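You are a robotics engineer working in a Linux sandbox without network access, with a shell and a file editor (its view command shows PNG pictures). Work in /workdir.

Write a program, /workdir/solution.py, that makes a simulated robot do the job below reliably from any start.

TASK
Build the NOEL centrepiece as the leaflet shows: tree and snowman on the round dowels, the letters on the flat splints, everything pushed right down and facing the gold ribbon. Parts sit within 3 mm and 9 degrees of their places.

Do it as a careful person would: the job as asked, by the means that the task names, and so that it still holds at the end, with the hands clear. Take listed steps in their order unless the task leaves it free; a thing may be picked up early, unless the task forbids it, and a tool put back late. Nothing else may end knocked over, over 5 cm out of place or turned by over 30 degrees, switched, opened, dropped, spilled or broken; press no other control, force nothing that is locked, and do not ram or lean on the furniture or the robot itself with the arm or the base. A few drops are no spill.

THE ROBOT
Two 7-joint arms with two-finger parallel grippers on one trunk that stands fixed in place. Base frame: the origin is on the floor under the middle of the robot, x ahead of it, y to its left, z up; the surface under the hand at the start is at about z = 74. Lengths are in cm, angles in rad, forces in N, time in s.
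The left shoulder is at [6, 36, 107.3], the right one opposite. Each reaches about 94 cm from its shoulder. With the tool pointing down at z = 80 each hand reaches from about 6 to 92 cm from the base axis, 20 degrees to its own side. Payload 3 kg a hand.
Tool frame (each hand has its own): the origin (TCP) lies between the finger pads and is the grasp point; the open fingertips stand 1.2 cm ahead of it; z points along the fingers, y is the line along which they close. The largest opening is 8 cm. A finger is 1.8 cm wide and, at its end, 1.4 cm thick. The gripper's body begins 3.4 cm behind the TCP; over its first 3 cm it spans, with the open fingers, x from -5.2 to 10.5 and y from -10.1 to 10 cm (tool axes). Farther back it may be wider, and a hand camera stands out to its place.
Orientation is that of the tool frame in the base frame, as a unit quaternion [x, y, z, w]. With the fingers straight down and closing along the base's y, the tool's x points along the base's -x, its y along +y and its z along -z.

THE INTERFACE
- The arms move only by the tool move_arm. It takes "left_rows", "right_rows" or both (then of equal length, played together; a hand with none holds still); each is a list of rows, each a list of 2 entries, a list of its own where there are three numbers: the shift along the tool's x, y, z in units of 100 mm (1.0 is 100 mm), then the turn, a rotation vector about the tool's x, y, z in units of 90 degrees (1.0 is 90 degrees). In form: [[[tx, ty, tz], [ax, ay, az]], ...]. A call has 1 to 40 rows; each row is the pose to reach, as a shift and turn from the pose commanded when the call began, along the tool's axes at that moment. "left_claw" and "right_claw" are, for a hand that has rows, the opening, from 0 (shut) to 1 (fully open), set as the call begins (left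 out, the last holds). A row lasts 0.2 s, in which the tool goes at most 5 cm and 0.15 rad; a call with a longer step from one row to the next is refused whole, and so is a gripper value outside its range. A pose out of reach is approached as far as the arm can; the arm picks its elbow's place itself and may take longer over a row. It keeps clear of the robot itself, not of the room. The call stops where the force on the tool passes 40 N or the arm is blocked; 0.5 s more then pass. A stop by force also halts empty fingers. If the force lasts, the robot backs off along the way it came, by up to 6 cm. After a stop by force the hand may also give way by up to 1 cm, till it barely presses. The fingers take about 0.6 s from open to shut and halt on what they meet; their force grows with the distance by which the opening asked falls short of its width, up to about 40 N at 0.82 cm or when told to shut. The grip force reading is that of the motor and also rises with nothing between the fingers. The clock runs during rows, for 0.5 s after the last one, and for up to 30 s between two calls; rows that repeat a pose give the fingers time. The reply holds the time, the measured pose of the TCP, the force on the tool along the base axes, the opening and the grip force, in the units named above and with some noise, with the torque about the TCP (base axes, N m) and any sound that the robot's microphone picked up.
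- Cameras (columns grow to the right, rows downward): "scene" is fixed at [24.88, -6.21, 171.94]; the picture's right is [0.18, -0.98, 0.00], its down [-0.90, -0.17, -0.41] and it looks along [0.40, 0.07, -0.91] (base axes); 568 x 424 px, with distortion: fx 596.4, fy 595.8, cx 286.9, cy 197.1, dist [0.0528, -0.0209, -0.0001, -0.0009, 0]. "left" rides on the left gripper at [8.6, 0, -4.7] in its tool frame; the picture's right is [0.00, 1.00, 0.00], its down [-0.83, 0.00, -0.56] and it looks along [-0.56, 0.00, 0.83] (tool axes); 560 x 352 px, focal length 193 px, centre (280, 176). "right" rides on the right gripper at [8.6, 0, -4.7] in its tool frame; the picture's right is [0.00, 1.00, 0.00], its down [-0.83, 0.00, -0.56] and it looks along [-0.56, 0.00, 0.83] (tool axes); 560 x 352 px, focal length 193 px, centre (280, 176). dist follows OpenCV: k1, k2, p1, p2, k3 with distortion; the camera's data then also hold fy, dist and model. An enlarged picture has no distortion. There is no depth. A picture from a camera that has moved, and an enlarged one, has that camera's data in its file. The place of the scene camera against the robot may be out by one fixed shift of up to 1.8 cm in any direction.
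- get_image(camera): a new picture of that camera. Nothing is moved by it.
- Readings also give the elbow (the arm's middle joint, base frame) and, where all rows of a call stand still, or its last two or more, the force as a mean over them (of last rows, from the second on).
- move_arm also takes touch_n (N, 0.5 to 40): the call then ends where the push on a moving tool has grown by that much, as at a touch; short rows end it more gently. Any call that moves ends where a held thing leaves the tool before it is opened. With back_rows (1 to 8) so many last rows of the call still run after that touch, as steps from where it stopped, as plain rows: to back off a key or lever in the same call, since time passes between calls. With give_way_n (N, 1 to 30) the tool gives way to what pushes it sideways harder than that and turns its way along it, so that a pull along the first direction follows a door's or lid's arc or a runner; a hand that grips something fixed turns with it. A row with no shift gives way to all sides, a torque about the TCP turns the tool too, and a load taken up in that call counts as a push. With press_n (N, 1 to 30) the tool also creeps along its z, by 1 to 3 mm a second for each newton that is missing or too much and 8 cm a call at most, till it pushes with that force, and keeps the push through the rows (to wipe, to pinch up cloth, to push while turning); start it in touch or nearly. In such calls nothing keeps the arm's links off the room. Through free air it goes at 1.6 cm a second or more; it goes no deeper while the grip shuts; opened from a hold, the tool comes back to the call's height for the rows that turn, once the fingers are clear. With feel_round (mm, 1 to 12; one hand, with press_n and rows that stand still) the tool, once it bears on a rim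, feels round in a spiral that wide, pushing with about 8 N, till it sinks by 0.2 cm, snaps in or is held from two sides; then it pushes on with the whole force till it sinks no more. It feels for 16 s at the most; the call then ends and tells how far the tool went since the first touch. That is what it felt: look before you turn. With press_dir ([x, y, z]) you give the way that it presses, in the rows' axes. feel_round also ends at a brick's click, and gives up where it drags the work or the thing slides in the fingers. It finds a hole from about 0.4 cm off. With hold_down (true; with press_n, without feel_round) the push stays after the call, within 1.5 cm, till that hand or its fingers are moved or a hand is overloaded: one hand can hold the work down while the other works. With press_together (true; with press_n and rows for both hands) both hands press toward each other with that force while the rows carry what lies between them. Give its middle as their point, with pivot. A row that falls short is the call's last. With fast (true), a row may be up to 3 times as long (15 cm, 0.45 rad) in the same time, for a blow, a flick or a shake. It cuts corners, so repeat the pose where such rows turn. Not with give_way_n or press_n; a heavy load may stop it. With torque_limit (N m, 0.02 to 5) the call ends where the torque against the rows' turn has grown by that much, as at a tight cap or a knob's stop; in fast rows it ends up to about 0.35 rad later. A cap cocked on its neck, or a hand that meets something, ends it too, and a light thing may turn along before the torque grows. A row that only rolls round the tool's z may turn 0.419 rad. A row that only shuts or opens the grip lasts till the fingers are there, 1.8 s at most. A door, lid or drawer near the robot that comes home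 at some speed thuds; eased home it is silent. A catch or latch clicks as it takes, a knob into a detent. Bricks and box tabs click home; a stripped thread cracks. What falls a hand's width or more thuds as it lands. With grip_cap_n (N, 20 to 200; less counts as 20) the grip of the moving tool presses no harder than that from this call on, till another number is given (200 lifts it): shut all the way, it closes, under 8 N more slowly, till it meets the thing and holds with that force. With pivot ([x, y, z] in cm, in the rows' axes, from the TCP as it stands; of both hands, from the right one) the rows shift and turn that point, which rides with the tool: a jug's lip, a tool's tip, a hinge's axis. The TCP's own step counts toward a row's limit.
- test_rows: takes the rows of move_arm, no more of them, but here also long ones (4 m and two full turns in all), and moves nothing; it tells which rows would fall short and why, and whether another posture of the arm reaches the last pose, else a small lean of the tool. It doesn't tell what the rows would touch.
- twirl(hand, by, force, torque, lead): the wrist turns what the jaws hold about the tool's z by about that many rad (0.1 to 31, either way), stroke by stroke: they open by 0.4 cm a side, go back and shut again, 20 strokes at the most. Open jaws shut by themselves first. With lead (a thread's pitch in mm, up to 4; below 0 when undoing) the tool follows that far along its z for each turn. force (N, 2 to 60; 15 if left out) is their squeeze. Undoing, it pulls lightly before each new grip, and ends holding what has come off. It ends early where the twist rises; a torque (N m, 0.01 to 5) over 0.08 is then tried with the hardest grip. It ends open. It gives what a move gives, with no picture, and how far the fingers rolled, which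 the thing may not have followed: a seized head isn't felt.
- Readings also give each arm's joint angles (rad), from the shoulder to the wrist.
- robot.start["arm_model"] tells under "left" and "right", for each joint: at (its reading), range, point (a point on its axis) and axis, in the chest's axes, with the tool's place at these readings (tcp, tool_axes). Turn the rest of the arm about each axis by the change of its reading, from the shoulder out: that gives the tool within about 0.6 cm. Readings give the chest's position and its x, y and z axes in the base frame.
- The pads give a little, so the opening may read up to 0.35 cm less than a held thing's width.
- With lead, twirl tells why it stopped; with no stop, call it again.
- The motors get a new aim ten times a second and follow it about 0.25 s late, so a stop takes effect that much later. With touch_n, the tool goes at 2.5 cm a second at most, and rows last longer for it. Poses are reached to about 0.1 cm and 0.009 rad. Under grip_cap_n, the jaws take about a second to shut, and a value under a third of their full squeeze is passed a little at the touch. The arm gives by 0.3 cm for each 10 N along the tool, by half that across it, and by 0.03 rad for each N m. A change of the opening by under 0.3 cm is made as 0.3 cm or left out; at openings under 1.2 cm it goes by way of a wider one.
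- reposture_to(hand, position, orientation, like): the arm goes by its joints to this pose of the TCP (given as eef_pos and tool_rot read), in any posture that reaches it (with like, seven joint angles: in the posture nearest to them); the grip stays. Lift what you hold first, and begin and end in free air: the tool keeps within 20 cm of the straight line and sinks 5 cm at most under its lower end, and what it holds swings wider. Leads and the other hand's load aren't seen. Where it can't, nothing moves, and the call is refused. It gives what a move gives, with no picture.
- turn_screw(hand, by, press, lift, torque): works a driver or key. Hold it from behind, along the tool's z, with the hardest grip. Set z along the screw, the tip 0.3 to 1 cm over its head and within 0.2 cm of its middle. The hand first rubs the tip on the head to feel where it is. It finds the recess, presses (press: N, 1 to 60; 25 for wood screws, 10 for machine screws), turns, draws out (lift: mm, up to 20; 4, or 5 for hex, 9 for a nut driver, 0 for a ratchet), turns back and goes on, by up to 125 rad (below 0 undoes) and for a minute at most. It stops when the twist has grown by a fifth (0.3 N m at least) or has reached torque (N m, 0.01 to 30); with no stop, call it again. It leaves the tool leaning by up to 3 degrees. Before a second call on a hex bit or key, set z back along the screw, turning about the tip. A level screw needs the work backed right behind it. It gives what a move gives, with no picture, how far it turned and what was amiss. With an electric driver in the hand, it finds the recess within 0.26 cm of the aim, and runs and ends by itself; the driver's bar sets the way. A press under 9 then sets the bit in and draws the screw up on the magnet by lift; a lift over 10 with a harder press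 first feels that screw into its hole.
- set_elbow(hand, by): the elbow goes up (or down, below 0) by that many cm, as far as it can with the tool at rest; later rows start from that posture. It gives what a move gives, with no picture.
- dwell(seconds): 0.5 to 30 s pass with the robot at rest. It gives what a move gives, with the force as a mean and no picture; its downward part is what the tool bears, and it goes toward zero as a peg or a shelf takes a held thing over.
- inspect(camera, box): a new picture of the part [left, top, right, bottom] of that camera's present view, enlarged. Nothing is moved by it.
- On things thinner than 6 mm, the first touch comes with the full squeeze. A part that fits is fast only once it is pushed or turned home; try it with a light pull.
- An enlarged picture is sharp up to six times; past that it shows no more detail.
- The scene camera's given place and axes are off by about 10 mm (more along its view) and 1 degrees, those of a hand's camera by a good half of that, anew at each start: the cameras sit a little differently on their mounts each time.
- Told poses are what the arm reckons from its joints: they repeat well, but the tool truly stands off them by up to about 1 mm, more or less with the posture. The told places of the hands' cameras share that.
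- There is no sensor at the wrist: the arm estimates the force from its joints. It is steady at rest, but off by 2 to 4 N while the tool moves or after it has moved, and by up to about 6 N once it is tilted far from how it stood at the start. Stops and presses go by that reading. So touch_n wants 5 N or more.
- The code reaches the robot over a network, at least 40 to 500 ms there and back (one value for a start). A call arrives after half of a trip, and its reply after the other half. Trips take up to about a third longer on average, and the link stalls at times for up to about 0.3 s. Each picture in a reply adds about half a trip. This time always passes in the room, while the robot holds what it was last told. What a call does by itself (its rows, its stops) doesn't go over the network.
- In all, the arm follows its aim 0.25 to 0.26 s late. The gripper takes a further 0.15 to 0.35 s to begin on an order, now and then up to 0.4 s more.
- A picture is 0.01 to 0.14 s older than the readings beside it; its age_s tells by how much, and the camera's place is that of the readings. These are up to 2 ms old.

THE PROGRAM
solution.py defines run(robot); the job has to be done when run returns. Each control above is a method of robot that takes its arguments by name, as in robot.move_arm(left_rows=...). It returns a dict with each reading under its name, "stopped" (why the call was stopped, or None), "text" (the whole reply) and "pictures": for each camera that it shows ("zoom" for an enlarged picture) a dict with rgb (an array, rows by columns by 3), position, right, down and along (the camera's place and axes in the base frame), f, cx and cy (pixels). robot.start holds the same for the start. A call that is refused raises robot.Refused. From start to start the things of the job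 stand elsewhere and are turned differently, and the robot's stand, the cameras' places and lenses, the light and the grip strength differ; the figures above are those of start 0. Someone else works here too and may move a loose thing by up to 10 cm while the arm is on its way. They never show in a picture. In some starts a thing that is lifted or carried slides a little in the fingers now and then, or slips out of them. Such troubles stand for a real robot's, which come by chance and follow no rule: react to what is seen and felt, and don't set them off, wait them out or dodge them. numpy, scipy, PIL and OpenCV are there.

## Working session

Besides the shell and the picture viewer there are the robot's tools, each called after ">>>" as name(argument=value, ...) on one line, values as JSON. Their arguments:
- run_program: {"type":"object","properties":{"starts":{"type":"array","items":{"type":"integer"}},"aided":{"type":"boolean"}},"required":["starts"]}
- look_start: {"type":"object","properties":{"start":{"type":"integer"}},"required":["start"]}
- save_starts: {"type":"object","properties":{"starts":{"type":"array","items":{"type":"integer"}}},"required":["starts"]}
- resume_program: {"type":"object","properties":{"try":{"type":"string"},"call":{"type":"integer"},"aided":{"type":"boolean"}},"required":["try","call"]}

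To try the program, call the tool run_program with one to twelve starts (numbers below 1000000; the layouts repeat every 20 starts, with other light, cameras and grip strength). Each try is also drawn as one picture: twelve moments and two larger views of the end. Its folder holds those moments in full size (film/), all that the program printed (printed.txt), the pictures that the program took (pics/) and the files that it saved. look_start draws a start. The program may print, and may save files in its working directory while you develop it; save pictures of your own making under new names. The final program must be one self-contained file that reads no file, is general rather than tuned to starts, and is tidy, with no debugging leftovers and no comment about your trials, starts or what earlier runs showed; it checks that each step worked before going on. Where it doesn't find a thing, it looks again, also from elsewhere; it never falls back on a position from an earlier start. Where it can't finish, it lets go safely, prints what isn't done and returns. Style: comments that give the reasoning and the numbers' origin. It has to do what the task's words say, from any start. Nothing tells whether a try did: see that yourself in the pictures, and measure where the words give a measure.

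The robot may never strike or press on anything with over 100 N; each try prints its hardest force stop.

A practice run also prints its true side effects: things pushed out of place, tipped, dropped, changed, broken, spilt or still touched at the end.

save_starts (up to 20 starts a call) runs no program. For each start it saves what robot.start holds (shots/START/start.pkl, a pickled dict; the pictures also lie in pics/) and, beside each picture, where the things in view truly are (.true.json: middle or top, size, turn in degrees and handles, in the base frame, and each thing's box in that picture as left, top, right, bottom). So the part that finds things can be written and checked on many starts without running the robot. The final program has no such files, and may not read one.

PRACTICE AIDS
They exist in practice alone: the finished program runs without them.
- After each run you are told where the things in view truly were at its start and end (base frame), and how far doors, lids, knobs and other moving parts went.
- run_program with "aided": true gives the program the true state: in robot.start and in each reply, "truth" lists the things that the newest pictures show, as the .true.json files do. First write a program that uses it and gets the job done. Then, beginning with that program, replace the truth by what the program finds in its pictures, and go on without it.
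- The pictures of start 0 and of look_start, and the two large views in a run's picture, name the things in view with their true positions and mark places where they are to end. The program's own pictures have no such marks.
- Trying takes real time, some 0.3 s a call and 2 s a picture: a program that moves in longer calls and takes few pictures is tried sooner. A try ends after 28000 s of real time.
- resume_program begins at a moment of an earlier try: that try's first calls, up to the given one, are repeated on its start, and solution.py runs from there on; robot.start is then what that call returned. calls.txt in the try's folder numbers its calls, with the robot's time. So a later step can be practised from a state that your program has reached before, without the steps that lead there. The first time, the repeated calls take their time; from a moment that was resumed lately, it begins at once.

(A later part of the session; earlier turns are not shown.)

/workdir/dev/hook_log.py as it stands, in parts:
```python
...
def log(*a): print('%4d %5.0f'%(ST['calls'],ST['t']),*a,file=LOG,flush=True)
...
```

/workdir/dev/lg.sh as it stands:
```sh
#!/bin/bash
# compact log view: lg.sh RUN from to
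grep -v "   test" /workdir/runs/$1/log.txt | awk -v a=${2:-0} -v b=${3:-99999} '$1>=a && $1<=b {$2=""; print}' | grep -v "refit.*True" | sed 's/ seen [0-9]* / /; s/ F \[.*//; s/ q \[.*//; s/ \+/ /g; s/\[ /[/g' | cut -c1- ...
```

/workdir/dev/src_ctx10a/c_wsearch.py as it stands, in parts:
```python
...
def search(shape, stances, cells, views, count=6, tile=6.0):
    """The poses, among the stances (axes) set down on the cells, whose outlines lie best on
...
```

```bash
cd /workdir/dev; cat src/b_yparts.py src/c_xplinth.py
```

```text
# ---------------------------------------------------------------- the kit
# Sizes are as measured in close pictures of the kit. A part's frame lies in the middle of its foot, on
# its hole or slot, z up; in its place its axes are the plinth's, so its front faces -x.


def bar(left, right, low, high):
    return [(left, low), (right, low), (right, high), (left, high)]


def letter_shape(outlines):
    return Shape([("red", prism(outline, 2.0)) for outline in outlines], [("dark", EZ * 0.05, -EZ, 0.18)])


def letter_o():
    corner = [(1.15 + 1.4 * np.cos(a), 1.7 + 1.4 * np.sin(a)) for a in np.radians((0, 30, 60, 90))]
    quarters = list(itertools.product((-1, 1), repeat=2))
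    sides = [[(s * u, 3.1 + t * v) for u, v in [*corner, (1.05, 3.1)] for t in (-1, 1)] for s in (-1, 1)]
    ends = [bar(-1.15, 1.15, 0, 1.5), bar(-1.15, 1.15, 4.7, 6.2)]
    fillets = [[(s * u, 3.1 + t * v) for u, v in ((1.05, 1.6), (0.6, 1.6), (1.05, 1.15))] for s, t in quarters]
    return letter_shape(sides + ends + fillets)


def tier_shape(radius, top):
    return Shape([("green", lathe([(radius, 0), (radius, 0.72), (top, 1.93)]))],
                 [("dark", EZ * 1.83, EZ, 0.32), ("dark", EZ * 0.1, -EZ, 0.32)])


def star_shape():
    tips = [((1.9, 0.85)[k % 2] * np.sin(k * np.pi / 5), 2.6 + (1.9, 0.85)[k % 2] * np.cos(k * np.pi / 5))
            for k in range(10)]
    points = [prism([(0, 2.6), tips[k - 1], tips[k], tips[k + 1]], 1.0) for k in range(0, 10, 2)]
    foot = [lathe([(1.0, 0), (1.0, 0.18), (0.7, 0.35)], 24), lathe([(0.55, 0.2), (0.55, 1.5), (0.3, 2.0)], 24)]
    return Shape([("gold", piece) for piece in points + foot])


def ball_shape(radius, height, beads, extras=()):
    """A ball with its middle at a height, cut flat at both ends and bored through; beads are
    (paint, bearing, elevation, radius)."""
    angles = np.linspace(-1, 1, 11) * np.arcsin(height / radius)
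    marks = [("dark", EZ * (height + s * (height - 0.04)), s * EZ, 0.38) for s in (1, -1)]
    for paint, bearing, elevation, size in beads:
        out = turn(EZ * bearing) @ (-np.cos(elevation), 0, np.sin(elevation))
        marks.append((paint, EZ * height + out * (radius + 0.03), out, size))
    return Shape([("white", lathe([(radius * np.cos(a), height + radius * np.sin(a)) for a in angles], 24)), *extras],
                 marks)


DOWEL = Shape([("wood", lathe([(0.135, 0), (0.3, 0.35), (0.3, 10.55), (0.135, 10.9)], 16))])
SPLINT = Shape([("wood", np.vstack([box((-0.15, -0.4, 0.25), (0.15, 0.4, 2.95)),
                                    box((-0.063, -0.24, 0), (0.063, 0.24, 3.2))]))], spacing=0.1)
TIERS = [tier_shape(*radii) for radii in ((2.8, 1.7), (2.3, 1.2), (1.8, 0.7), (1.3, 0.6))]
STAR = star_shape()
BODY = ball_shape(2.5, 2.25, [("red", 0, elevation, 0.2) for elevation in (0.45, 0.09, -0.25)])
HEAD = ball_shape(1.95, 1.75, [("black", bearing, 0.29, 0.17) for bearing in (-0.38, 0.38)],
                  [("orange", lathe([(0.27, 1.8), (0.05, 2.92)], 12) @ turn(EY * -np.pi / 2).T + EZ * 1.75)])
HAT = Shape([("black", lathe([(1.7, 0), (1.7, 0.24)])), ("red", lathe([(1.11, 0.24), (1.11, 0.73)])),
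             ("black", lathe([(1.11, 0.73), (1.11, 2.1)]))], bands=[("red", 1.11, 0.25, 0.73)])
# The N's slot is under its left leg, the others' in their middles.
LETTER_N = letter_shape([bar(-0.75, 0.75, 0, 6.2), bar(2.85, 4.35, 0, 6.2),
                         [(-0.75, 6.2), (0.75, 6.2), (4.35, 0), (2.85, 0)]])
LETTER_O = letter_o()
LETTER_E = letter_shape([bar(-2.25, -0.65, 0, 6.2), bar(-0.65, 2.25, 0, 1.5), bar(-0.65, 1.75, 2.4, 3.8),
                         bar(-0.65, 2.25, 4.7, 6.2)])
LETTER_L = letter_shape([bar(-2.2, -0.6, 0, 6.2), bar(-0.6, 2.2, 0, 1.5)])

DOWEL_RACK = Shape([("wood", box((-1.3, -3.3, 0), (1.3, 3.3, 2.4)))])
SPLINT_RACK = Shape([("wood", box((-1.3, -5.2, 0), (1.3, 5.2, 1.4)))])
# The leaflet leans back on its props; its frame lies under the middle of its lower edge.
LEAFLET = Shape([("cream", np.array([(x, y, z) for x, z in ((0, 0.4), (15.3, 26.9), (19.3, 0), (0.7, 0))
                                     for y in (-21, 21)]))], spacing=0.8)
# ---------------------------------------------------------------- the plinth and the cameras' mounts

# The plinth's frame lies in the middle of its top, x away from the gold ribbon, y to the left.
PLINTH_SIZE = (12.4, 25.6, 2.8)
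PLINTH_TOP = 77.7  # a first guess: the table's 74, the board's 0.9 and the plinth's 2.8
HOLES = np.array([[2.5, 7.19, 0], [2.5, -7.19, 0],
                  [-3.69, 10.65, 0], [-3.69, 2.56, 0], [-3.69, -3.45, 0], [-3.69, -9.09, 0]])
BORES = HOLES - (0, 0, 0.12)  # a hole turns dark under its chamfer
BOARD_TOP, TABLE_TOP = -2.8, -3.7
PLINTH = Shape([("white", box((-6.2, -12.8, BOARD_TOP), (6.2, 12.8, 0)))], spacing=0.5)
# The board, with the brackets that hold the plinth's corners.
BOARD = Shape([("dark", box((-12, -38, TABLE_TOP - 3), (18, 38, BOARD_TOP)))]
              + [("wood", box((4.0 * s, 10.2 * t, BOARD_TOP), (7.2 * s, 13.8 * t, BOARD_TOP + 0.95)))
                 for s in (-1, 1) for t in (-1, 1)], spacing=1)


def guess_plinth(views):
    """The bright rectangle of the plinth's size that has darker ground on all four sides."""
    cell, best = 0.4, (0, None)
    steps = np.arange(-45, 45, cell)
    grid = np.stack([*np.meshgrid(steps, steps, indexing="ij"), np.zeros((len(steps),) * 2)], -1)
    nx, ny, band = round(PLINTH_SIZE[0] / cell), round(PLINTH_SIZE[1] / cell), 4
    logs = [np.log(v.rgb.min(2).astype(np.float32) + 10) for v in views]
    for yaw in np.radians(np.arange(-88, 90, 4)):
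        frame = pose((52, 0, PLINTH_TOP), turn(EZ * yaw))
        score = 0
        for view, image in zip(views, logs):
            pixels = view.project(apply(frame, grid))
            flat = sample(image, pixels)
            across, along = cv2.blur(flat, (ny - band, band)), cv2.blur(flat, (band, nx - band))
            # The strips outside lie 4 cm out, past the plinth's own white flanks.
            sides = [np.roll(strips, s * (n // 2 - band), axis) - np.roll(strips, s * (n // 2 + 2 * band), axis)
                     for strips, n, axis in ((across, nx, 0), (along, ny, 1)) for s in (1, -1)]
            even = np.sqrt(np.maximum(cv2.blur(flat ** 2, (ny - band, nx - band))
                                      - cv2.blur(flat, (ny - band, nx - band)) ** 2, 0))
            score = score + np.maximum(np.min(sides, 0) + 0.5 * np.mean(sides, 0) - 3 * even, 0) * view.inside(pixels)
        i, j = np.unravel_index(np.argmax(score), score.shape)
        if score[i, j] > best[0]:
            best = score[i, j], pose(apply(frame, grid[i, j]), frame[:3, :3])
    return best[1]


def dark_spots(view, plinth):
    """The middles of the small dark spots on bright ground."""
    grey = view.rgb.astype(np.float32).mean(2)
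    scale = view.scale(plinth[:3, 3])
    size = int(1.3 * scale) | 1
    ground = cv2.morphologyEx(cv2.GaussianBlur(grey, (0, 0), 1), cv2.MORPH_CLOSE, np.ones((size, size), np.uint8))
    ratio = grey / np.maximum(ground, 1)
    labels, _ = ndimage.label(ratio < 0.62)
    weight = np.clip((0.72 - ratio) / 0.2, 0, 1)
    spots = []
    for index, box in enumerate(ndimage.find_objects(labels), 1):
        wide = tuple(slice(max(s.start - 2, 0), s.stop + 2) for s in box)
        spot = labels[wide] == index
        if 0.04 < spot.sum() / scale ** 2 < 1.2:
            row, column = ndimage.center_of_mass(weight[wide] * ndimage.binary_dilation(spot, iterations=2))
            spots.append((column + wide[1].start, row + wide[0].start))
    return np.array(spots).reshape(-1, 2)


def hole_near(view, mouth):
    """The point, level with a hole's supposed mouth, where the view shows a hole within 4 mm of it; or None."""
    bore, eye = mouth + BORES[0] - HOLES[0], view.camera[:3, 3]
    for spot in dark_spots(view, pose(mouth)):
        ray = view.camera[:3, :3] @ (*(spot - view.middle) / view.f, 1)
        off = eye + ray * (bore - eye)[2] / ray[2] - bore
        if np.linalg.norm(off) < 0.4:
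            return mouth + off
    return None


def match_holes(view, plinth):
    """The pixels of the plinth's holes (NaN where none is seen) and how well they fit: the dark
    spots that match the pattern best when it is slid by up to 4 cm, turned and scaled a little."""
    spots, scale = dark_spots(view, plinth) @ (1, 1j), view.scale(plinth[:3, 3])
    expected = view.project(apply(plinth, BORES)) @ (1, 1j)
    near = [spots[abs(spots - e) < 4 * scale] for e in expected]
    best = 3.0, np.full(len(BORES), complex(np.nan, np.nan))
    for i, j in itertools.combinations(range(len(BORES)), 2):
        for a, b in itertools.product(near[i], near[j]):
            factor = (b - a) / (expected[j] - expected[i])
            if abs(factor - 1) < 0.2:
                distance = abs((a + factor * (expected - expected[i]))[:, None] - spots) / scale
                fit = np.clip(1 - (distance.min(1) / 0.8) ** 2, 0, 1)
                if fit.sum() > best[0]:
                    best = fit.sum(), np.where(fit > 0, spots[distance.argmin(1)], complex(np.nan, np.nan))
    return np.c_[best[1].real, best[1].imag], best[0]


def calibrate(views, pixels, plinth):
    """The camera's true mount and the plinth's pose that best explain the holes in all views.
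    Returns them with the typical miss in cm."""
    def unpack(x):
        return MOUNT @ pose(x[:3], turn(x[3:6])), pose(plinth[:3, 3] + x[6:9], turn(x[9:]) @ plinth[:3, :3])

    def misses(x):
        mount, frame = unpack(x)
        found = []
        for view, seen in zip(views, pixels):
            view.camera = view.tool @ mount
            found.append((view.project(apply(frame, BORES)) - seen) / view.scale(frame[:3, 3]))
        found = np.concatenate(found).ravel()
        return found[np.isfinite(found)]

    def residuals(x):
        # Spreads: 0.2 mm for a hole; the mount's stated error of 6 mm and 0.6 degrees; a level top.
        frame = unpack(x)[1]
        return np.r_[misses(x) / 0.02, x[:3] / (0.5, 0.5, 1.0), x[3:6] / 0.012, frame[:2, 2] / 0.003]

    x = least_squares(residuals, np.zeros(12), x_scale=[1, 1, 1, 0.05, 0.05, 0.05] * 2).x
    x = least_squares(residuals, x, loss="soft_l1", x_scale=[1, 1, 1, 0.05, 0.05, 0.05] * 2).x
    return (*unpack(x), np.percentile(np.abs(misses(x)), 75))


def white_gains(views, plinth):
    """The factors that turn the plinth's top into (1, 1, 1), whatever the light and the camera."""
    points = apply(plinth, [(x, y, 0) for x in np.linspace(-2.5, 5, 6) for y in (-11, -9.5, -5, -3, -1, 1, 3, 5, 9.5, 11)])
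    colours = np.vstack([sample(np.float32(view.rgb), view.project(points))[view.inside(view.project(points))]
                         for view in views])
    unclipped = colours[colours.max(1) < 250]
    colours = unclipped if len(unclipped) > 20 else colours
    return 1 / (np.median(colours / colours.mean(1)[:, None], 0) * np.median(colours.mean(1)))
```

```bash
cd /workdir/dev; ./lg.sh 048_start56 | awk '/BUILD 11 /{f=1} /BUILD 12 /{f=0} f' | cut -c1-130 | head -120
```

```text
754 == BUILD 11 the N's splint
755 PICK the N's splint left cost 1.99 w 0.3 open 1.7 at [0. 0. 3.] from [44.3 24.2 76.5] yaw -90 to [47.1 5.7 75.5] yaw -90 lean 
765 close 0.00 True 0.23 23.1
766 hand w 0.23 N 23.1 rel [0.08 -0. 0.03] [0. 0. 0.] [108] sc 0.86 n 1 z 78.23
769 hand w 0.23 N 23.4 rel [0.13 0.02 0.02] [-0.6 0.8 -0.7] [109] sc 0.81 n 46 z 81.23
778 sight [0.03 -0.13 0. ]
781 hand w 0.23 N 22.4 rel [0.17 0.01 0.08] [-0.2 0.9 0.7] [110] sc 0.92 n 1 z 86.72
783 hand w 0.23 N 22.3 rel [-0.64 -0.01 1.14] [-0.6 -1.2 -0.4] [111] sc 0.95 n 15 z 82.23
787 hand w 0.23 N 23.2 rel [-0.64 -0.01 1.14] [-0.6 -1.2 -0.4] [112] sc 0.95 n 1 z 81.22
787 sink 0.55 True foot [0. -0. 0.08]
788 STOP row 6 (left hand): the force on the tool changed by as much as was asked [] [47.3, 6.79, 80.76] [1.3, 1.1, 4.6]
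789 STOP row 8 (left hand): the force on the tool changed by as much as was asked [] [47.25, 6.61, 80.72] [1.4, -0.1, 5.5]
790 hand w 0.23 N 22.8 rel [-0.64 -0.01 1.14] [-0.6 -1.2 -0.4] [113] sc 0.96 n 1 z 80.65
790 sink 0.8 False foot [0.03 -0.09 1.16]
792 hand w 0.23 N 22.9 rel [-0.67 -0.02 1.12] [-0.6 -1.7 -0.9] [114] sc 0.96 n 1 z 84.74
801 sight [0.02 -0.04 0. ]
804 hand w 0.23 N 22.9 rel [-0.67 -0.02 1.12] [-0.6 -1.7 -1. ] [115] sc 0.96 n 1 z 85.70
806 hand w 0.23 N 23.1 rel [-0.66 -0.02 1.1 ] [-0.6 -1.4 -1.1] [116] sc 0.91 n 1 z 82.85
810 hand w 0.23 N 22.9 rel [-0.64 -0.01 1.14] [-0.6 -1.2 -0.4] [117] sc 0.95 n 1 z 81.11
810 sink 0.55 True foot [-0.04 -0.08 -0.03]
811 STOP row 6 (left hand): the force on the tool changed by as much as was asked [] [47.17, 6.81, 80.75] [0.2, 0.5, 6.1]
812 STOP row 9 (left hand): the force on the tool changed by as much as was asked [] [47.22, 6.86, 80.7] [0.8, 0.6, 7.0]
813 hand w 0.23 N 23.3 rel [-0.64 -0.01 1.14] [-0.6 -1.2 -0.4] [118] sc 0.95 n 1 z 80.63
813 sink 0.8 False foot [-0.02 -0.03 1.14]
815 hand w 0.23 N 23.0 rel [-0.69 -0.02 1.1 ] [-0.5 -2. -1. ] [119] sc 0.93 n 1 z 85.52
824 sight [0.04 -0.04 0. ]
827 hand w 0.23 N 23.2 rel [-0.69 -0.02 1.1 ] [-0.6 -2. -0.9] [120] sc 0.93 n 1 z 85.74
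829 hand w 0.23 N 23.3 rel [-0.69 -0.02 1.1 ] [-0.6 -2. -1.1] [121] sc 0.96 n 1 z 82.83
833 hand w 0.23 N 22.9 rel [-0.64 -0.01 1.14] [-0.6 -1.2 -0.4] [122] sc 0.94 n 1 z 81.14
833 sink 0.55 True foot [0.09 0.09 -0.01]
834 STOP row 6 (left hand): the force on the tool changed by as much as was asked [] [47.24, 6.69, 80.7] [-0.5, -0.1, 6.1]
835 STOP row 9 (left hand): the force on the tool changed by as much as was asked [] [47.22, 6.62, 80.58] [-0.1, 0.0, 6.7]
836 hand w 0.23 N 22.0 rel [-0.64 -0.01 1.14] [-0.6 -1.2 -0.4] [123] sc 0.94 n 1 z 80.52
836 sink 0.8 False foot [0.08 -0.03 1.02]
838 hand w 0.23 N 21.4 rel [-0.73 -0.02 1.08] [-0.6 -2.7 -1.2] [124] sc 0.96 n 1 z 85.51
847 sight [0.06 -0.05 0. ]
850 hand w 0.23 N 21.5 rel [-0.72 -0.02 1.08] [-0.7 -2.6 -1. ] [125] sc 0.93 n 1 z 85.65
852 hand w 0.23 N 21.1 rel [-0.72 -0.02 1.09] [-0.6 -2.8 -1.3] [126] sc 0.96 n 1 z 82.84
856 hand w 0.23 N 21.6 rel [-0.64 -0.01 1.14] [-0.6 -1.2 -0.4] [127] sc 0.93 n 1 z 81.06
856 sink 0.55 True foot [0.05 0.04 -0.1 ]
857 STOP row 6 (left hand): the force on the tool changed by as much as was asked [] [47.21, 6.84, 80.61] [0.1, -1.0, 5.4]
858 STOP row 9 (left hand): the force on the tool changed by as much as was asked [] [47.24, 6.78, 80.54] [0.7, -1.0, 6.5]
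859 hand w 0.23 N 22.3 rel [-0.64 -0.01 1.14] [-0.6 -1.2 -0.4] [128] sc 0.95 n 1 z 80.49
859 sink 0.8 False foot [0.09 0. 0.96]
861 hand w 0.23 N 21.4 rel [-0.74 -0.02 1.08] [-0.5 -3. -1.2] [129] sc 0.96 n 1 z 85.45
870 sight [0.06 -0.08 0. ]
873 hand w 0.23 N 21.8 rel [-0.64 -0.02 1.11] [-0.6 -8.2 -1.3] [130] sc 0.95 n 46 z 85.64
875 hand w 0.23 N 21.6 rel [-0.63 -0.02 1.11] [-0.7 -8. -1.8] [131] sc 0.93 n 1 z 82.98
879 hand w 0.23 N 21.1 rel [-0.64 -0.02 1.11] [-0.6 -8.2 -1.3] [132] sc 0.97 n 1 z 81.23
879 sink 0.55 True foot [0.05 -0.01 -0.01]
880 STOP row 7 (left hand): the force on the tool changed by as much as was asked [] [47.36, 6.46, 80.61] [1.3, 1.4, 5.5]
881 STOP row 9 (left hand): the force on the tool changed by as much as was asked [] [47.37, 6.49, 80.53] [0.6, 0.5, 6.0]
882 hand w 0.23 N 21.2 rel [-0.64 -0.02 1.11] [-0.6 -8.2 -1.3] [133] sc 0.94 n 1 z 80.46
882 sink 0.8 False foot [0.06 -0.03 0.87]
884 hand w 0.23 N 21.6 rel [-0.66 -0.03 1.1 ] [-0.7 -8.6 -1.9] [134] sc 0.93 n 1 z 85.45
893 sight [0.07 -0.05 0. ]
896 hand w 0.23 N 21.3 rel [-0.67 -0.02 1.1 ] [-0.7 -8.7 -2.1] [135] sc 0.93 n 1 z 86.73
898 hand w 0.23 N 21.5 rel [-0.66 -0.03 1.09] [-0.8 -8.7 -2. ] [136] sc 0.94 n 1 z 83.02
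902 hand w 0.23 N 20.9 rel [-0.64 -0.02 1.11] [-0.6 -8.2 -1.3] [137] sc 0.97 n 1 z 81.29
902 sink 0.55 True foot [0. 0.1 0.03]
903 STOP row 7 (left hand): the force on the tool changed by as much as was asked [] [47.29, 6.63, 80.54] [-0.6, 0.0, 4.5]
904 STOP row 9 (left hand): the force on the tool changed by as much as was asked [] [47.26, 6.65, 80.49] [-0.6, -0.4, 5.2]
905 hand w 0.25 N 21.7 rel [-0.64 -0.02 1.11] [-0.6 -8.2 -1.3] [138] sc 0.93 n 1 z 80.43
905 sink 0.8 False foot [0.02 0.08 0.82]
907 hand w 0.25 N 21.8 rel [-0.66 -0.03 1.08] [-0.8 -8.4 -2. ] [139] sc 0.91 n 1 z 85.62
916 sight [0.09 -0.07 0. ]
919 hand w 0.25 N 21.9 rel [-0.67 -0.03 1.09] [-0.7 -8.5 -2. ] [140] sc 0.90 n 1 z 86.71
921 hand w 0.25 N 22.1 rel [-0.67 -0.02 1.09] [-0.8 -8.4 -2.1] [141] sc 0.92 n 1 z 83.04
925 hand w 0.25 N 21.8 rel [-0.64 -0.02 1.11] [-0.6 -8.2 -1.3] [142] sc 0.93 n 1 z 81.23
925 sink 0.55 True foot [0.08 0.12 -0.03]
926 STOP row 8 (left hand): the force on the tool changed by as much as was asked [] [47.38, 6.76, 80.45] [0.4, -1.3, 4.7]
927 STOP row 10 (left hand): the force on the tool changed by as much as was asked [] [47.47, 6.84, 80.34] [0.2, -0.1, 6.3]
928 hand w 0.25 N 21.8 rel [-0.64 -0.02 1.11] [-0.6 -8.2 -1.3] [143] sc 0.90 n 1 z 80.26
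928 sink 0.8 False foot [0.17 0.06 0.66]
930 hand w 0.25 N 21.8 rel [-0.72 -0.03 1.06] [-0.7 -9.5 -2.5] [144] sc 0.91 n 1 z 85.62
939 sight [0.11 -0.05 0. ]
942 hand w 0.25 N 21.8 rel [-0.71 -0.02 1.07] [-0.8 -9.8 -2.7] [145] sc 0.90 n 1 z 86.71
944 hand w 0.25 N 21.6 rel [-0.71 -0.02 1.06] [-0.8 -9.7 -2.7] [146] sc 0.91 n 1 z 82.95
948 hand w 0.25 N 22.3 rel [-0.64 -0.02 1.11] [-0.6 -8.2 -1.3] [147] sc 0.93 n 1 z 81.22
948 sink 0.55 True foot [0.08 0.12 -0.06]
949 STOP row 8 (left hand): the force on the tool changed by as much as was asked [] [47.38, 6.37, 80.31] [-0.2, -0.5, 5.6]
951 hand w 0.25 N 22.5 rel [-0.64 -0.02 1.11] [-0.6 -8.2 -1.3] [148] sc 0.81 n 1 z 79.96
951 sink 0.8 True foot [0.08 0.02 0.34]
951 let go w 0.25 22.5
964 examine the N's splint [149] sc 0.31 seen 9
964 MISHAP examine it is not on its seat
964 MISHAP step it is not on its seat
992 find: missing [] found [("the N's splint", [47.3, 5.5, 77.9], 90)] cpu 3
1006 study the N's splint (array([47.3, 5.5, 78. ]), 'up', array([-0.05, -1. , 0. ]), 'yaw -3') [151] sc 0.93 d [0.02 0. 0.1 ] r [
1006 DRAG the N's splint [47.33 5.55 78.04]
1012 STOP row 17 (left hand): the force on the tool passed its limit at 40 N (the readings are from after the stop) [] [45.66, 4.2
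1013 dragged to [45.56 4.19 81.77]
1039 find: missing [] found [("the N's splint", [44.4, 18.0, 74.8], 90)] cpu 35
1054 untwist left [-0.12 -0.64 -0.28 2.26 -0.17 1.5 -0.34]
1078 find: missing ["the N's splint"] found [] cpu 37
1078 study the N's splint
1078 MISHAP study it is not where it seemed to be
1078 MISHAP step it is not where it seemed to be
1106 find: missing [] found [("the N's splint", [47.0, 5.1, 77.7], 90)] cpu 37
1118 study the N's splint (array([47. , 5.1, 77.8]), 'up', array([-0.01, -1. , 0. ]), 'yaw 88') [156] sc 0.93 d [-0.01 0. 0.14] r 
1118 DRAG the N's splint [47.04 5.07 77.8 ]
1125 dragged to [45.35 5.86 81.33]
1128 untwist left [-0.12 -0.63 -0.29 2.26 -0.17 1.49 -0.34]
1152 find: missing ["the N's splint"] found [] cpu 29
1178 find: missing [] found [("the N's splint", [46.2, 5.6, 77.7], 90)] cpu 3
1190 study the N's splint (array([46.2, 5.6, 77.8]), 'up', array([-0.04, 1. , 0. ]), 'yaw 92') [160] sc 0.93 d [0.03 -0.01 0.1 ] r
1190 DRAG the N's splint [46.21 5.6 77.79]
1197 dragged to [46.34 2.65 81.57]
1221 find: missing [] found [("the N's splint", [46.6, 3.3, 77.7], 90)] cpu 30
1235 study the N's splint (array([46.6, 3.3, 77.8]), 'up', array([-0.19, 0.98, 0. ]), 'yaw 102') [163] sc 0.91 d [0.02 0.01 0.11] 
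1235 DRAG the N's splint [46.58 3.28 77.79]
1242 dragged to [45.47 6.1 81.33]
1266 find: missing [] found [("the N's splint", [64.0, 19.0, 77.2], 79)] cpu 27
1269 untwist left [-0.12 -0.64 -0.28 2.26 -0.17 1.5 -0.34]
1284 untwist left [-0.12 -0.64 -0.29 2.26 -0.16 1.5 -0.34]
1308 find: missing [] found [("the N's splint", [45.8, 5.6, 77.7], 89)] cpu 32
1308 study the N's splint (array([45.8, 5.6, 77.7]), 'up', array([0.19, -0.98, 0.01]), 'yaw 102')
1311 untwist left [-0.12 -0.64 -0.29 2.26 -0.17 1.5 -0.34]
1312 PICK the N's splint left cost 0.55 w 0.8 open 2.2 at [1. -0. 0.4] from [45.8 5.6 77.7] yaw -79 to [45.5 7.1 77.7] yaw -79 lea
1323 close 0.00 True 0.68 35.5
```

```bash
cd /workdir/dev; R=../runs/048_start56/ov; ./lg.sh 048_start54 | awk '/BUILD 12 /{f=1} /BUILD 13 /{f=0} f' | cut -c1-130 | head -14;  ./lg.sh 048_start49 | awk '/BUILD 12 /{f=1} /BUILD 13 /{f=0} f' | cut -c1-130 | head -40; python3 mont.py -c 3 $R/108_*.jpg $R/109_*.jpg $R/110_*.jpg $R/111_*.jpg $R/112_*.jpg $R/113_*.jpg; cat src/c_view.py
```

```text
836 == BUILD 12 the E's splint
839 PICK the E's splint left cost 1.69 w 0.3 open 1.7 at [0. 0. 3.] from [39.3 21.6 76.4] yaw -90 to [42.3 -8.4 75.6] yaw -90 lean
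849 close 0.00 True 0.26 22.2
850 hand w 0.26 N 22.2 rel [-0.02 -0. -0.03] [0. 0. 0.] [121] sc 0.79 n 1 z 78.12
853 hand w 0.26 N 21.8 rel [0.61 0.02 -0.62] [-0.1 -10.4 0.5] [122] sc 0.91 n 46 z 81.11
862 sight [0.04 0.02 0. ]
865 hand w 0.26 N 21.7 rel [0.58 0.02 -0.64] [0. -10. 0.5] [123] sc 0.90 n 46 z 85.87
867 hand w 0.26 N 21.6 rel [0.58 0.02 -0.63] [-0. -10. 0.5] [124] sc 0.90 n 1 z 81.62
869 MISHAP insert it has slid too far in the fingers
869 MISHAP step it has slid too far in the fingers
870 PUT AWAY
876 hand w 0.26 N 21.7 rel [0.6 0.02 -0.64] [0.1 -9.7 0.5] [125] sc 0.91 n 1 z 79.03
878 let go w 0.26 22.1
921 find: missing [] found [("the E's splint", [48.8, 26.1, 75.3], 90)] cpu 4
790 == BUILD 12 the E's splint
793 PICK the E's splint left cost 1.44 w 0.3 open 1.7 at [0. 0. 3.] from [39.3 16.7 76.4] yaw -89 to [42.2 -13.4 75.6] yaw -90 lea
804 close 0.00 True 0.24 19.6
805 hand w 0.24 N 19.6 rel [-0.02 -0. -0.01] [0. 0. 0.] [117] sc 0.98 n 1 z 78.11
808 hand w 0.24 N 19.1 rel [-0.02 -0. -0.01] [0. 0. 0.] [118] sc 0.92 n 1 z 81.07
810 STOP row 6 (left hand): the held thing left the tool ['heard: thud'] [40.37, 11.79, 93.11] [0.2, -0.8, -1.0]
813 sight MISHAP
813 MISHAP sight stopped in row 6 (left hand): the held thing left the tool; the commanded pose is now the measured one
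813 MISHAP insert stopped in row 6 (left hand): the held thing left the tool; the commanded pose is now the measured one
813 MISHAP step stopped in row 6 (left hand): the held thing left the tool; the commanded pose is now the measured one
849 find: missing [] found [("the E's splint", [39.3, 14.7, 77.6], 39)] cpu 37
861 study the E's splint (array([39.3, 14.7, 77.6]), 'up', array([0.15, -0.62, 0.77]), 'yaw -89') [120] sc 0.92 d [0. -0. 0.05] r 
862 PICK the E's splint left cost 2.24 w 0.8 open 2.2 at [0. 0. 3.] from [39.3 14.7 77.6] yaw -87 to [42.2 -13.4 75.6] yaw 0 lean 
873 close 0.00 True 0.76 17.7
874 hand w 0.76 N 17.7 rel [-0.06 0. -0.77] [0. 0. 0.] [123] sc 1.00 n 1 z 78.25
877 hand w 0.76 N 18.5 rel [-0.06 0. -0.77] [0. 0. 0.] [124] sc 1.00 n 1 z 81.37
886 sight [0.11 0.07 0. ]
889 hand w 0.76 N 18.2 rel [-0.06 0. -0.77] [0. 0. 0.] [125] sc 0.98 n 1 z 84.22
891 hand w 0.76 N 18.3 rel [-0.06 0. -0.77] [0. 0. 0.] [126] sc 0.98 n 1 z 81.40
893 MISHAP insert it has slid too far in the fingers
893 MISHAP step it has slid too far in the fingers
894 PUT AWAY
900 hand w 0.76 N 17.9 rel [-0.06 0. -0.77] [0. 0. 0.] [127] sc 1.00 n 1 z 78.61
902 let go w 0.76 17.6
947 find: missing [] found [("the E's splint", [47.9, 19.9, 75.1], 90)] cpu 4
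947 study the E's splint (array([47.9, 19.9, 75.1]), 'up', array([-0.02, 1. , 0. ]), 'yaw 74')
947 DRAG the E's splint [47.89 19.93 75.09]
952 STOP row 15 (left hand): the force on the tool changed by as much as was asked [] [47.87, 19.98, 76.44] [0.5, -0.8, 1.8]
954 dragged to [50.84 19.97 79.03]
978 find: missing [] found [("the E's splint", [50.8, 19.9, 75.1], 90)] cpu 4
992 study the E's splint (array([50.8, 19.9, 75. ]), 'up', array([-0.02, 1. , 0. ]), 'yaw 92') [131] sc 0.94 d [0.01 -0.02 -0.04] 
993 PICK the E's splint left cost 0.35 w 0.8 open 2.2 at [1. -0. 0.4] from [50.8 19.9 75. ] yaw -89 to [50.8 21.5 75. ] yaw -89 le
1001 STOP row 15 (left hand): the force on the tool changed by as much as was asked [] [50.9, 21.08, 76.19] [0.1, -0.7, -0.9]
1004 close 0.00 True 0.68 37.7
1005 hand w 0.68 N 37.7 rel [0.04 0. -0.19] [0. 0. 0.] [134] sc 0.87 n 1 z 76.19
1008 hand w 0.68 N 37.7 rel [0.04 0. -0.19] [0. 0. 0.] [135] sc 0.98 n 1 z 79.14
1011 hand w 0.68 N 37.6 rel [0.04 0. -0.19] [0. 0. 0.] [136] sc 0.96 n 1 z 106.02
1015 hand w 0.68 N 38.3 rel [0.04 0. -0.19] [0. 0. 0.] [137] sc 0.88 n 1 z 105.10
1016 PRESENT the E's splint right cost 1.39 w 0.8 open 2.0 at [0. 0. 3.] from [50.8 19.9 75.1] yaw 0 to [42.2 -13.4 75.6] yaw 0 le
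1021 close 0.00 True 0.74 19.9
# ---------------------------------------------------------------- pictures


class View:
    """A hand camera's picture with the camera's pose."""

    def __init__(self, data, arm):
        told = pose(data["position"], np.array([data["right"], data["down"], data["along"]]).T)
        self.tool = squared(told @ inverse(MOUNT))
        self.camera = self.tool @ arm.mount
        self.f, self.middle = data["f"], np.array([data["cx"], data["cy"]])
        self.rgb = data["rgb"]
        self.height, self.width = self.rgb.shape[:2]
        self.opening, self.load, self.gains = arm.width, arm.load, arm.gains
        self.maps = {}  # of one paint at a time, as they are big

    def project(self, points):
        seen = (np.asarray(points) - self.camera[:3, 3]) @ self.camera[:3, :3]
        return self.f * seen[..., :2] / np.maximum(seen[..., 2:], 0.5) + self.middle

    def scale(self, points):
        """Pixels per cm at points."""
        return self.f / np.maximum((points - self.camera[:3, 3]) @ self.camera[:3, 2], 0.5)

    def inside(self, pixels, border=1):
        return ((pixels >= border) & (pixels <= (self.width - 1 - border, self.height - 1 - border))).all(-1)

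    def cut(self, pixels, margin):
        """The part of this view round some pixels, and its corner in the whole."""
        low, high = (np.clip(bound, 0, (self.width - 1, self.height - 1)).astype(int)
                     for bound in (pixels.min(0) - margin, pixels.max(0) + margin))
        part = copy.copy(self)
        part.rgb, part.middle = self.rgb[low[1]:high[1] + 1, low[0]:high[0] + 1], self.middle - low
        part.height, part.width = part.rgb.shape[:2]
        return part, low

    def colours(self, blur):
        """The picture with the plinth's white as (1, 1, 1), blurred by that many pixels."""
        return cv2.GaussianBlur(cv2.transform(np.float32(self.rgb), np.diag(self.gains)), (0, 0), max(blur, 0.7))

    def paint_maps(self, paint):
        """Where the paint shows, and where its edges run for each of eight directions of their
        normals. These are smeared by 3 pixels, about a cell of the search."""
        if paint not in self.maps:
            colours = self.colours(1)
            painted = likeness(colours, list(PAINTS).index(paint))
            dx, dy = (cv2.Sobel(colours, -1, *order, scale=0.25) for order in ((1, 0), (0, 1)))
            xx, xy, yy = (dx * dx).sum(2), (dx * dy).sum(2), (dy * dy).sum(2)
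            contrast = np.sqrt(xx + yy) / (colours.max(2) + 0.15)
            strength = contrast / (contrast + 0.06) * (contrast > 0.025) * cv2.dilate(painted, np.ones((5, 5)))
            direction = np.arctan2(2 * xy, xx - yy)  # twice the normal's angle
            edges = (strength * np.maximum(np.cos(direction - k * np.pi / 4), 0) ** 2 for k in range(8))
            edges = [cv2.blur(cv2.dilate(np.uint8(255 * edge), np.ones((5, 5))), (7, 7)) for edge in edges]
            self.maps = {paint: (np.uint8(255 * painted), np.array(edges))}
        return self.maps[paint]

    def nearest(self, points):
        """Row and column indexes of the pixels that show the points."""
        pixels = (self.project(points) + 0.5).astype(np.int32)
        return np.clip(pixels[..., 1], 0, self.height - 1), np.clip(pixels[..., 0], 0, self.width - 1)


def sample(image, pixels):
    """Bilinear lookup of an array of pixel places."""
    flat = np.asarray(pixels, np.float32).reshape(-1, 2)
    padded = np.pad(flat, ((0, -len(flat) % 1024), (0, 0))).reshape(-1, 1024, 2)
    values = cv2.remap(image, padded, None, cv2.INTER_LINEAR, borderMode=cv2.BORDER_REPLICATE)
    return values.reshape(-1, *image.shape[2:])[:len(flat)].reshape(*pixels.shape[:-1], *image.shape[2:])


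def stitch(quarters):
    """One picture from four. Each has its own exposure, so they are evened out at the seams."""
    def beside(left, right):
        ratio = np.median((right[:, 0].sum(1) + 1) / (left[:, -1].sum(1) + 1)) ** 0.5
        return np.hstack([left * ratio, right / ratio]).astype(np.float32)

    upper, lower = (beside(*pair).swapaxes(0, 1) for pair in np.float32(quarters).reshape(2, 2, *quarters[0].shape))
    whole = beside(upper, lower).swapaxes(0, 1)
    return np.ascontiguousarray(whole.clip(0, 255).round(), np.uint8)


def likeness(colours, paints):
    """From 0 to 1, how well colours fit paints (indexes into PAINTS)."""
    logs = np.log(colours + 0.03)
    traits = np.stack([logs[..., 0] - logs[..., 1], logs[..., 2] - logs[..., 1], colours.max(-1)], -1)
    margin = np.minimum(traits - PAINT_BOXES[paints, 0], PAINT_BOXES[paints, 1] - traits)
    return np.clip(1 + margin / np.float32((0.15, 0.15, 0.1)), 0, 1).prod(-1)


# ---------------------------------------------------------------- fitting a shape to pictures


def outline(shape, placed, view, others=()):
    """The edge samples of a shape that a view shows: their indexes, which are creases, their
    places, pixels and outward normals in the picture. Others are (shape, pose) pairs that may hide it."""
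    eye = view.camera[:3, 3]
    index, crease = shape.visible(apply(np.linalg.inv(placed), eye))
    points = apply(placed, shape.points[index])
    pixels = view.project(points)
    keep = view.inside(pixels, 4)
    middle = apply(placed, shape.middle) - eye
    for other, where in others:
        apart = np.linalg.norm(np.cross(unit(middle), apply(where, other.middle) - eye))
        if apart < shape.radius + other.radius:
            back = inverse(where)
            keep &= ~other.hides(apply(back, eye), apply(back @ placed, shape.lifted[index]))
    index, crease, points, pixels = index[keep], crease[keep], points[keep], pixels[keep]
    along = view.project(points + 0.01 * shape.tangents[index] @ placed[:3, :3].T) - pixels
    normals = along[:, ::-1] * (1, -1) / np.maximum(np.linalg.norm(along, axis=1), 1e-9)[:, None]
    out = view.project(points + 0.01 * shape.outward[index] @ placed[:3, :3].T) - pixels
    return index, crease, points, pixels, normals * np.where(np.sum(out * normals, 1) < 0, -1, 1)[:, None]


def find_edges(view, pixels, normals, paints, crease, reach):
    """For each sample, the offset in pixels to the best edge within reach (pixels) along its
    normal that has the sample's paint on its inner side, and how sure that edge is (0 to 1)."""
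    step = max(reach / 8, 0.75)
    count = max(int(np.ceil(reach / step)), 3)
    lines = pixels[:, None] + normals[:, None] * step * np.arange(-count - 4, count + 5)[:, None]
    aside = (normals[:, ::-1] * (1, -1))[:, None] * 1.5 * step
    part, corner = view.cut(pixels, (count + 9) * step)
    strips = sample(part.colours(0.8 * step), np.stack([lines - aside, lines, lines + aside]) - corner)
    colours = strips.mean(0)
    fits = likeness(colours, paints[:, None])
    slope = np.linalg.norm(colours[:, 4:-2] - colours[:, 2:-4], axis=2)
    before, peak, after = slope[:, :-2], slope[:, 1:-1], slope[:, 2:]
    inner, outer = np.maximum(fits[:, :-8], fits[:, 2:-6]), fits[:, 8:]
    grain = 1.3 * np.percentile(np.linalg.norm(strips[0] - strips[2], axis=2), 25)  # along an edge, little else changes
    contrast = np.maximum(peak - grain, 0) / (colours[:, 4:-4].max(2) + 0.15)
    sure = np.clip((contrast - 0.005) / 0.035, 0, 1) * inner * ((peak >= before) & (peak > after))
    sure *= np.where(crease[:, None], outer, 1)
    places = np.arange(-count, count + 1)
    merit = sure * np.minimum(contrast, 0.3) ** 0.5 * np.where(crease[:, None], 1, 1 - 0.6 * outer)
    best = np.argmax(merit * np.exp(-(places / count) ** 2), 1)
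    before, peak, after, sure = (a[np.arange(len(best)), best] for a in (before, peak, after, sure))
    fraction = np.clip(0.5 * (after - before) / np.maximum(2 * peak - before - after, 1e-6), -0.5, 0.5)
    return (places[best] + fraction) * step, sure


def squashed(view, factor):
    """Foam in the grip shows scaled along the closing line: that map of space."""
    return view.tool @ np.diag([1, factor, 1, 1]) @ inverse(view.tool)


def fit(shape, guess, views, others=(), reaches=(0.4, 0.25, 0.12, 0.08), spread=(1, 1, 1, 0.5, 0.5, 0.5),
        axes=np.eye(3), pivot=None, squash=(1, 1e-4), slack=0.06):
    """Moves a shape from a guessed pose until its edges lie on those in the views, searching
    within each of the reaches (cm) in turn. The guess is trusted to the spread: shifts of the pivot
    along, and turns about, the axes. Squash is the guess and spread of a held part's scaling.
    Each view may be out of place by the slack, as the arm's error changes with its posture.
    Returns the pose, the share of the edges that were found (0 to 1), and their length in cm."""
    pivot = shape.middle if pivot is None else pivot
    spread = np.r_[spread, squash[1], [slack] * 3 * len(views)]
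    basis = linalg.block_diag(axes, axes, np.eye(len(spread) - 6)) * spread
    total, placed = np.zeros(len(spread)), guess  # the total is in spreads
    for reach in (*reaches, None):
        rows, misses, weights, found, seen = [], [], [], 0, 0
        centre, changes = apply(placed, pivot), basis @ total
        for view, column in zip(views, itertools.count(7, 3)):
            warp = pose(changes[column:column + 3]) @ squashed(view, squash[0] + changes[6])
            index, crease, points, pixels, normals = outline(shape, warp @ placed, view, [*others, *in_the_way(view, shape)])
            if len(index) < 4:
                continue
            scale = view.scale(points)
            offsets, sure = find_edges(view, pixels, normals, shape.paints[index], crease,
                                       (reach or 0.08) * np.median(scale))
            # The direction in space in which a sample has to move to cross its edge fastest.
            across = np.c_[normals, -np.sum(normals * (pixels - view.middle), 1) / view.f] @ view.camera[:3, :3].T
            pulled, closing, plain = across @ warp[:3, :3], view.tool[:3, 1], apply(placed, shape.points[index])
            rows.append(np.zeros((len(index), len(spread))))
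            rows[-1][:, :6] = np.c_[pulled, np.cross(plain - centre, pulled)]
            rows[-1][:, 6] = (across @ closing) * ((plain - view.tool[:3, 3]) @ closing)
            rows[-1][:, column:column + 3] = across
            misses.append(offsets / scale)
            lengths = shape.lengths[index] * np.where(crease, 0.5, 1)
            # An edge is good to 0.2 mm and half a pixel; each cm of it counts as one measurement.
            noise = np.hypot(0.02, 0.5 / scale)
            weights.append(np.c_[sure * lengths / noise ** 2, np.hypot(1.5 * noise, 0.3 * (reach or 0))])
            found += np.sum(sure * lengths * np.exp(-(misses[-1] / noise / 2.2) ** 2))
            seen += lengths.sum()
        if not rows:
            return guess, 0, 0
        if reach is None:
            return squared(placed), found / seen, seen
        rows, misses, (weights, widths) = np.vstack(rows) @ basis, np.concatenate(misses), np.vstack(weights).T
        step = np.zeros(len(spread))
        for widening in (3, 2, 1.3, 1, 1):
            robust = weights / (1 + ((misses - rows @ step) / (widening * widths)) ** 2) ** 2
            step = np.linalg.solve(rows.T * robust @ rows + np.eye(len(step)), rows.T * robust @ misses - total)
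        total += step
        change = basis @ step
        placed = pose(centre + change[:3], turn(change[3:6])) @ pose(-centre) @ placed
```

View /tmp/m.png

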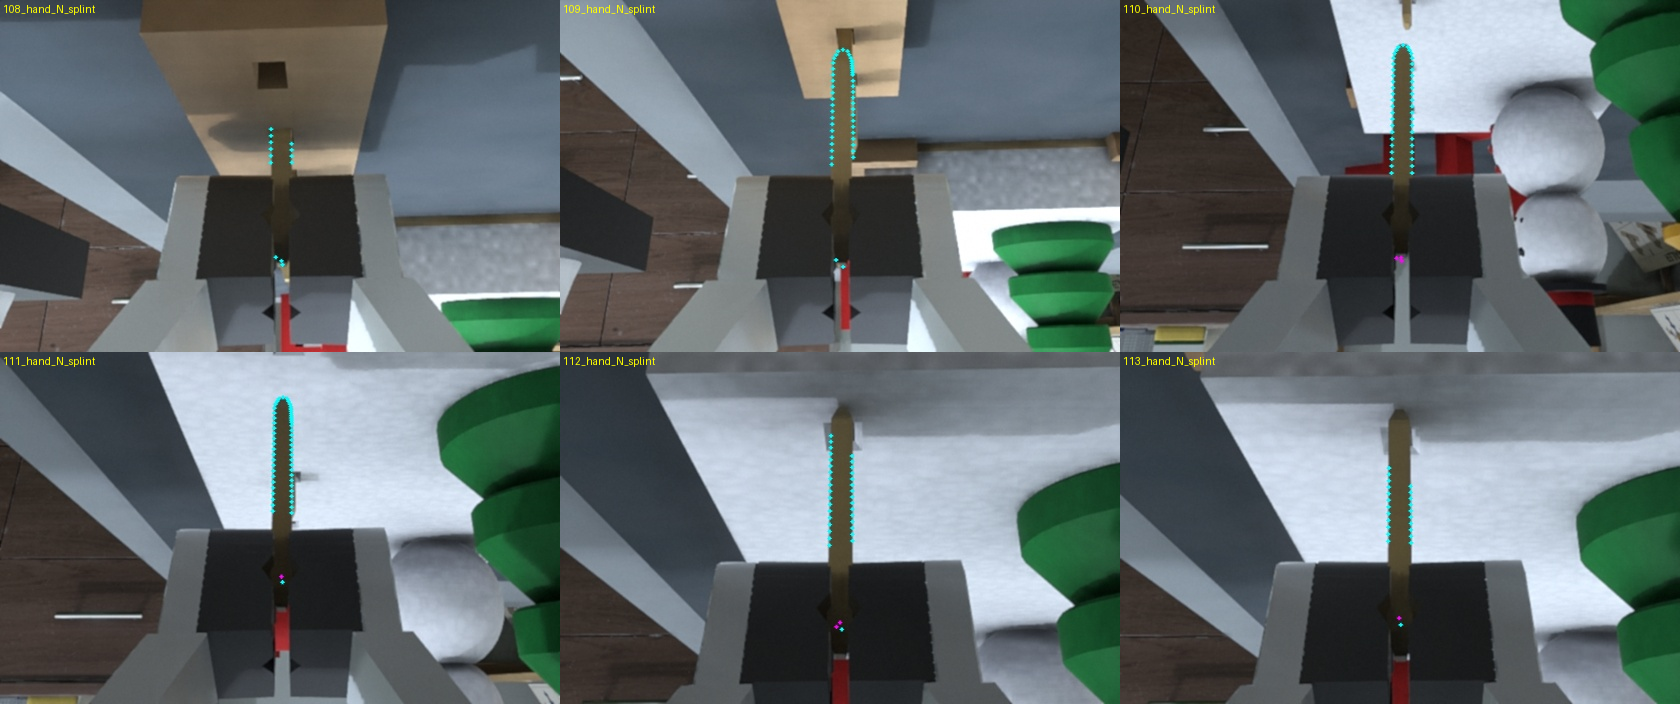

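```bash
cd /workdir/dev; cat > stat_jump.py <<'E'
import sys,re,glob,numpy as np
np.set_printoptions(precision=2,suppress=True)
pat=sys.argv[1]
for run in sys.argv[2:]:
  for d in sorted(glob.glob('/workdir/runs/%s_*'%run)):
    try: L=[l for l in open(d+'/log.txt') if '   test' not in l]
    except: continue
    cur=None; prev=None; ev=''
    for l in L:
        t=l[11:].strip()
        if t.startswith('PICK') or t.startswith('PRESENT'):
            m=re.match(r"\w+ the (.*?) (left|right) cost \S+ w (\S+).* yaw (\S+) lean (.*?\]) rise (\S+)",t)
            cur='%s w%s yaw %s lean %s'%(m[1],m[3],m[4],re.sub(' +',' ',m[5])) if re.search(pat,m[1]) else None; prev=None
        elif t.startswith('close') or t.startswith('withdraw'): prev=None
        elif t.startswith('sink') or t.startswith('STOP') or t.startswith('sight'): ev+=t[:5]+' '
        elif cur and t.startswith('hand w') and 'rel' in t:
            m=re.search(r'rel \[(.*?)\] \[(.*?)\] \[(\d+)\] sc (\S+).* n (\d+) z (\S+)',t)
            v=np.array(m[1].split(),float); r=np.array(m[2].split(),float)
            if prev is not None and np.linalg.norm(v-prev[0])>0.22: print(d[-11:],cur,'d',v-prev[0],r-prev[1],'#'+m[3],'sc',prev[2],m[4],'n',m[5],'z',m[6],ev)
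            prev=v,r,m[4]; ev=''
E
python3 stat_jump.py "dowel|star|splint" 04[0-9] 03[5-9] | cut -c1-170
```

```text
044_start31 E's splint w0.3 yaw -90 lean [ 0. -0.] d [-0.01  0.04  0.59] [ 0.1 -0.9  0.8] #4 sc 0.55 0.90 n 46 z 82.62 
044_start31 L's splint w0.3 yaw -90 lean [ 0. -0.] d [-0.64  0.02  0.5 ] [0.  2.3 1.3] #33 sc 0.90 0.96 n 13 z 82.13 
046_start41 snowman's dowel w0.6 yaw -90 lean [ 0. -0.] d [0.05 0.   0.59] [-0.   0.5  0. ] #14 sc 0.95 0.95 n 3 z 90.65 sight 
046_start45 star w1.0 yaw -90 lean [ 0. -0.] d [0.08 0.   0.23] [0.  0.  0.1] #68 sc 0.76 0.72 n 1 z 81.32 
048_start49 snowman's dowel w0.6 yaw -90 lean [ 0. -0.] d [-0.06  0.01  0.43] [ 0.  -1.2  0. ] #14 sc 0.91 0.95 n 3 z 90.72 sight 
048_start54 E's splint w0.3 yaw -90 lean [-24. -0.] d [ 0.63  0.02 -0.59] [ -0.1 -10.4   0.5] #122 sc 0.79 0.91 n 46 z 81.11 
048_start56 N's splint w0.3 yaw -90 lean [-24. -0.] d [-0.81 -0.02  1.06] [-0.4 -2.1 -1.1] #111 sc 0.92 0.95 n 15 z 82.23 
048_start56 N's splint w0.8 yaw 0 lean [ 0. -12.] d [-0.15 -0.01 -0.17] [ 0.  -1.2 -0.1] #176 sc 0.95 0.89 n 1 z 80.61 
035_start22 O's splint w0.3 yaw 90 lean [12. 0.] d [ 0.04 -0.02 -0.61] [0.4 1.7 0.8] #168 sc 0.94 0.74 n 4 z 82.30 
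035_start22 N's splint w0.3 yaw -90 lean [-24. -0.] d [0.2  0.03 0.7 ] [ 0.5 -1.8  0.2] #180 sc 0.52 0.85 n 3 z 81.87 
035_start25 star w1.0 yaw -90 lean [ 0. -0.] d [0.17 0.   0.41] [-0.1 -0.9  0. ] #95 sc 0.91 0.77 n 1 z 81.24 
037_start23 star w1.0 yaw -45 lean [ 0. -0.] d [ 0.11 -0.01  0.26] [-0.4 -0.4  0. ] #56 sc 0.81 0.72 n 46 z 81.23 
039_start35 L's splint w0.8 yaw 0 lean [ 0. -24.] d [-0.15 -0.02 -0.16] [ 0.  -1.1  0.1] #160 sc 0.99 0.99 n 1 z 80.60 
039_start37 N's splint w0.3 yaw -90 lean [-24. -0.] d [-0.51  0.02  0.66] [-0.3  0.8 -1.1] #129 sc 0.72 0.89 n 46 z 81.06 
```

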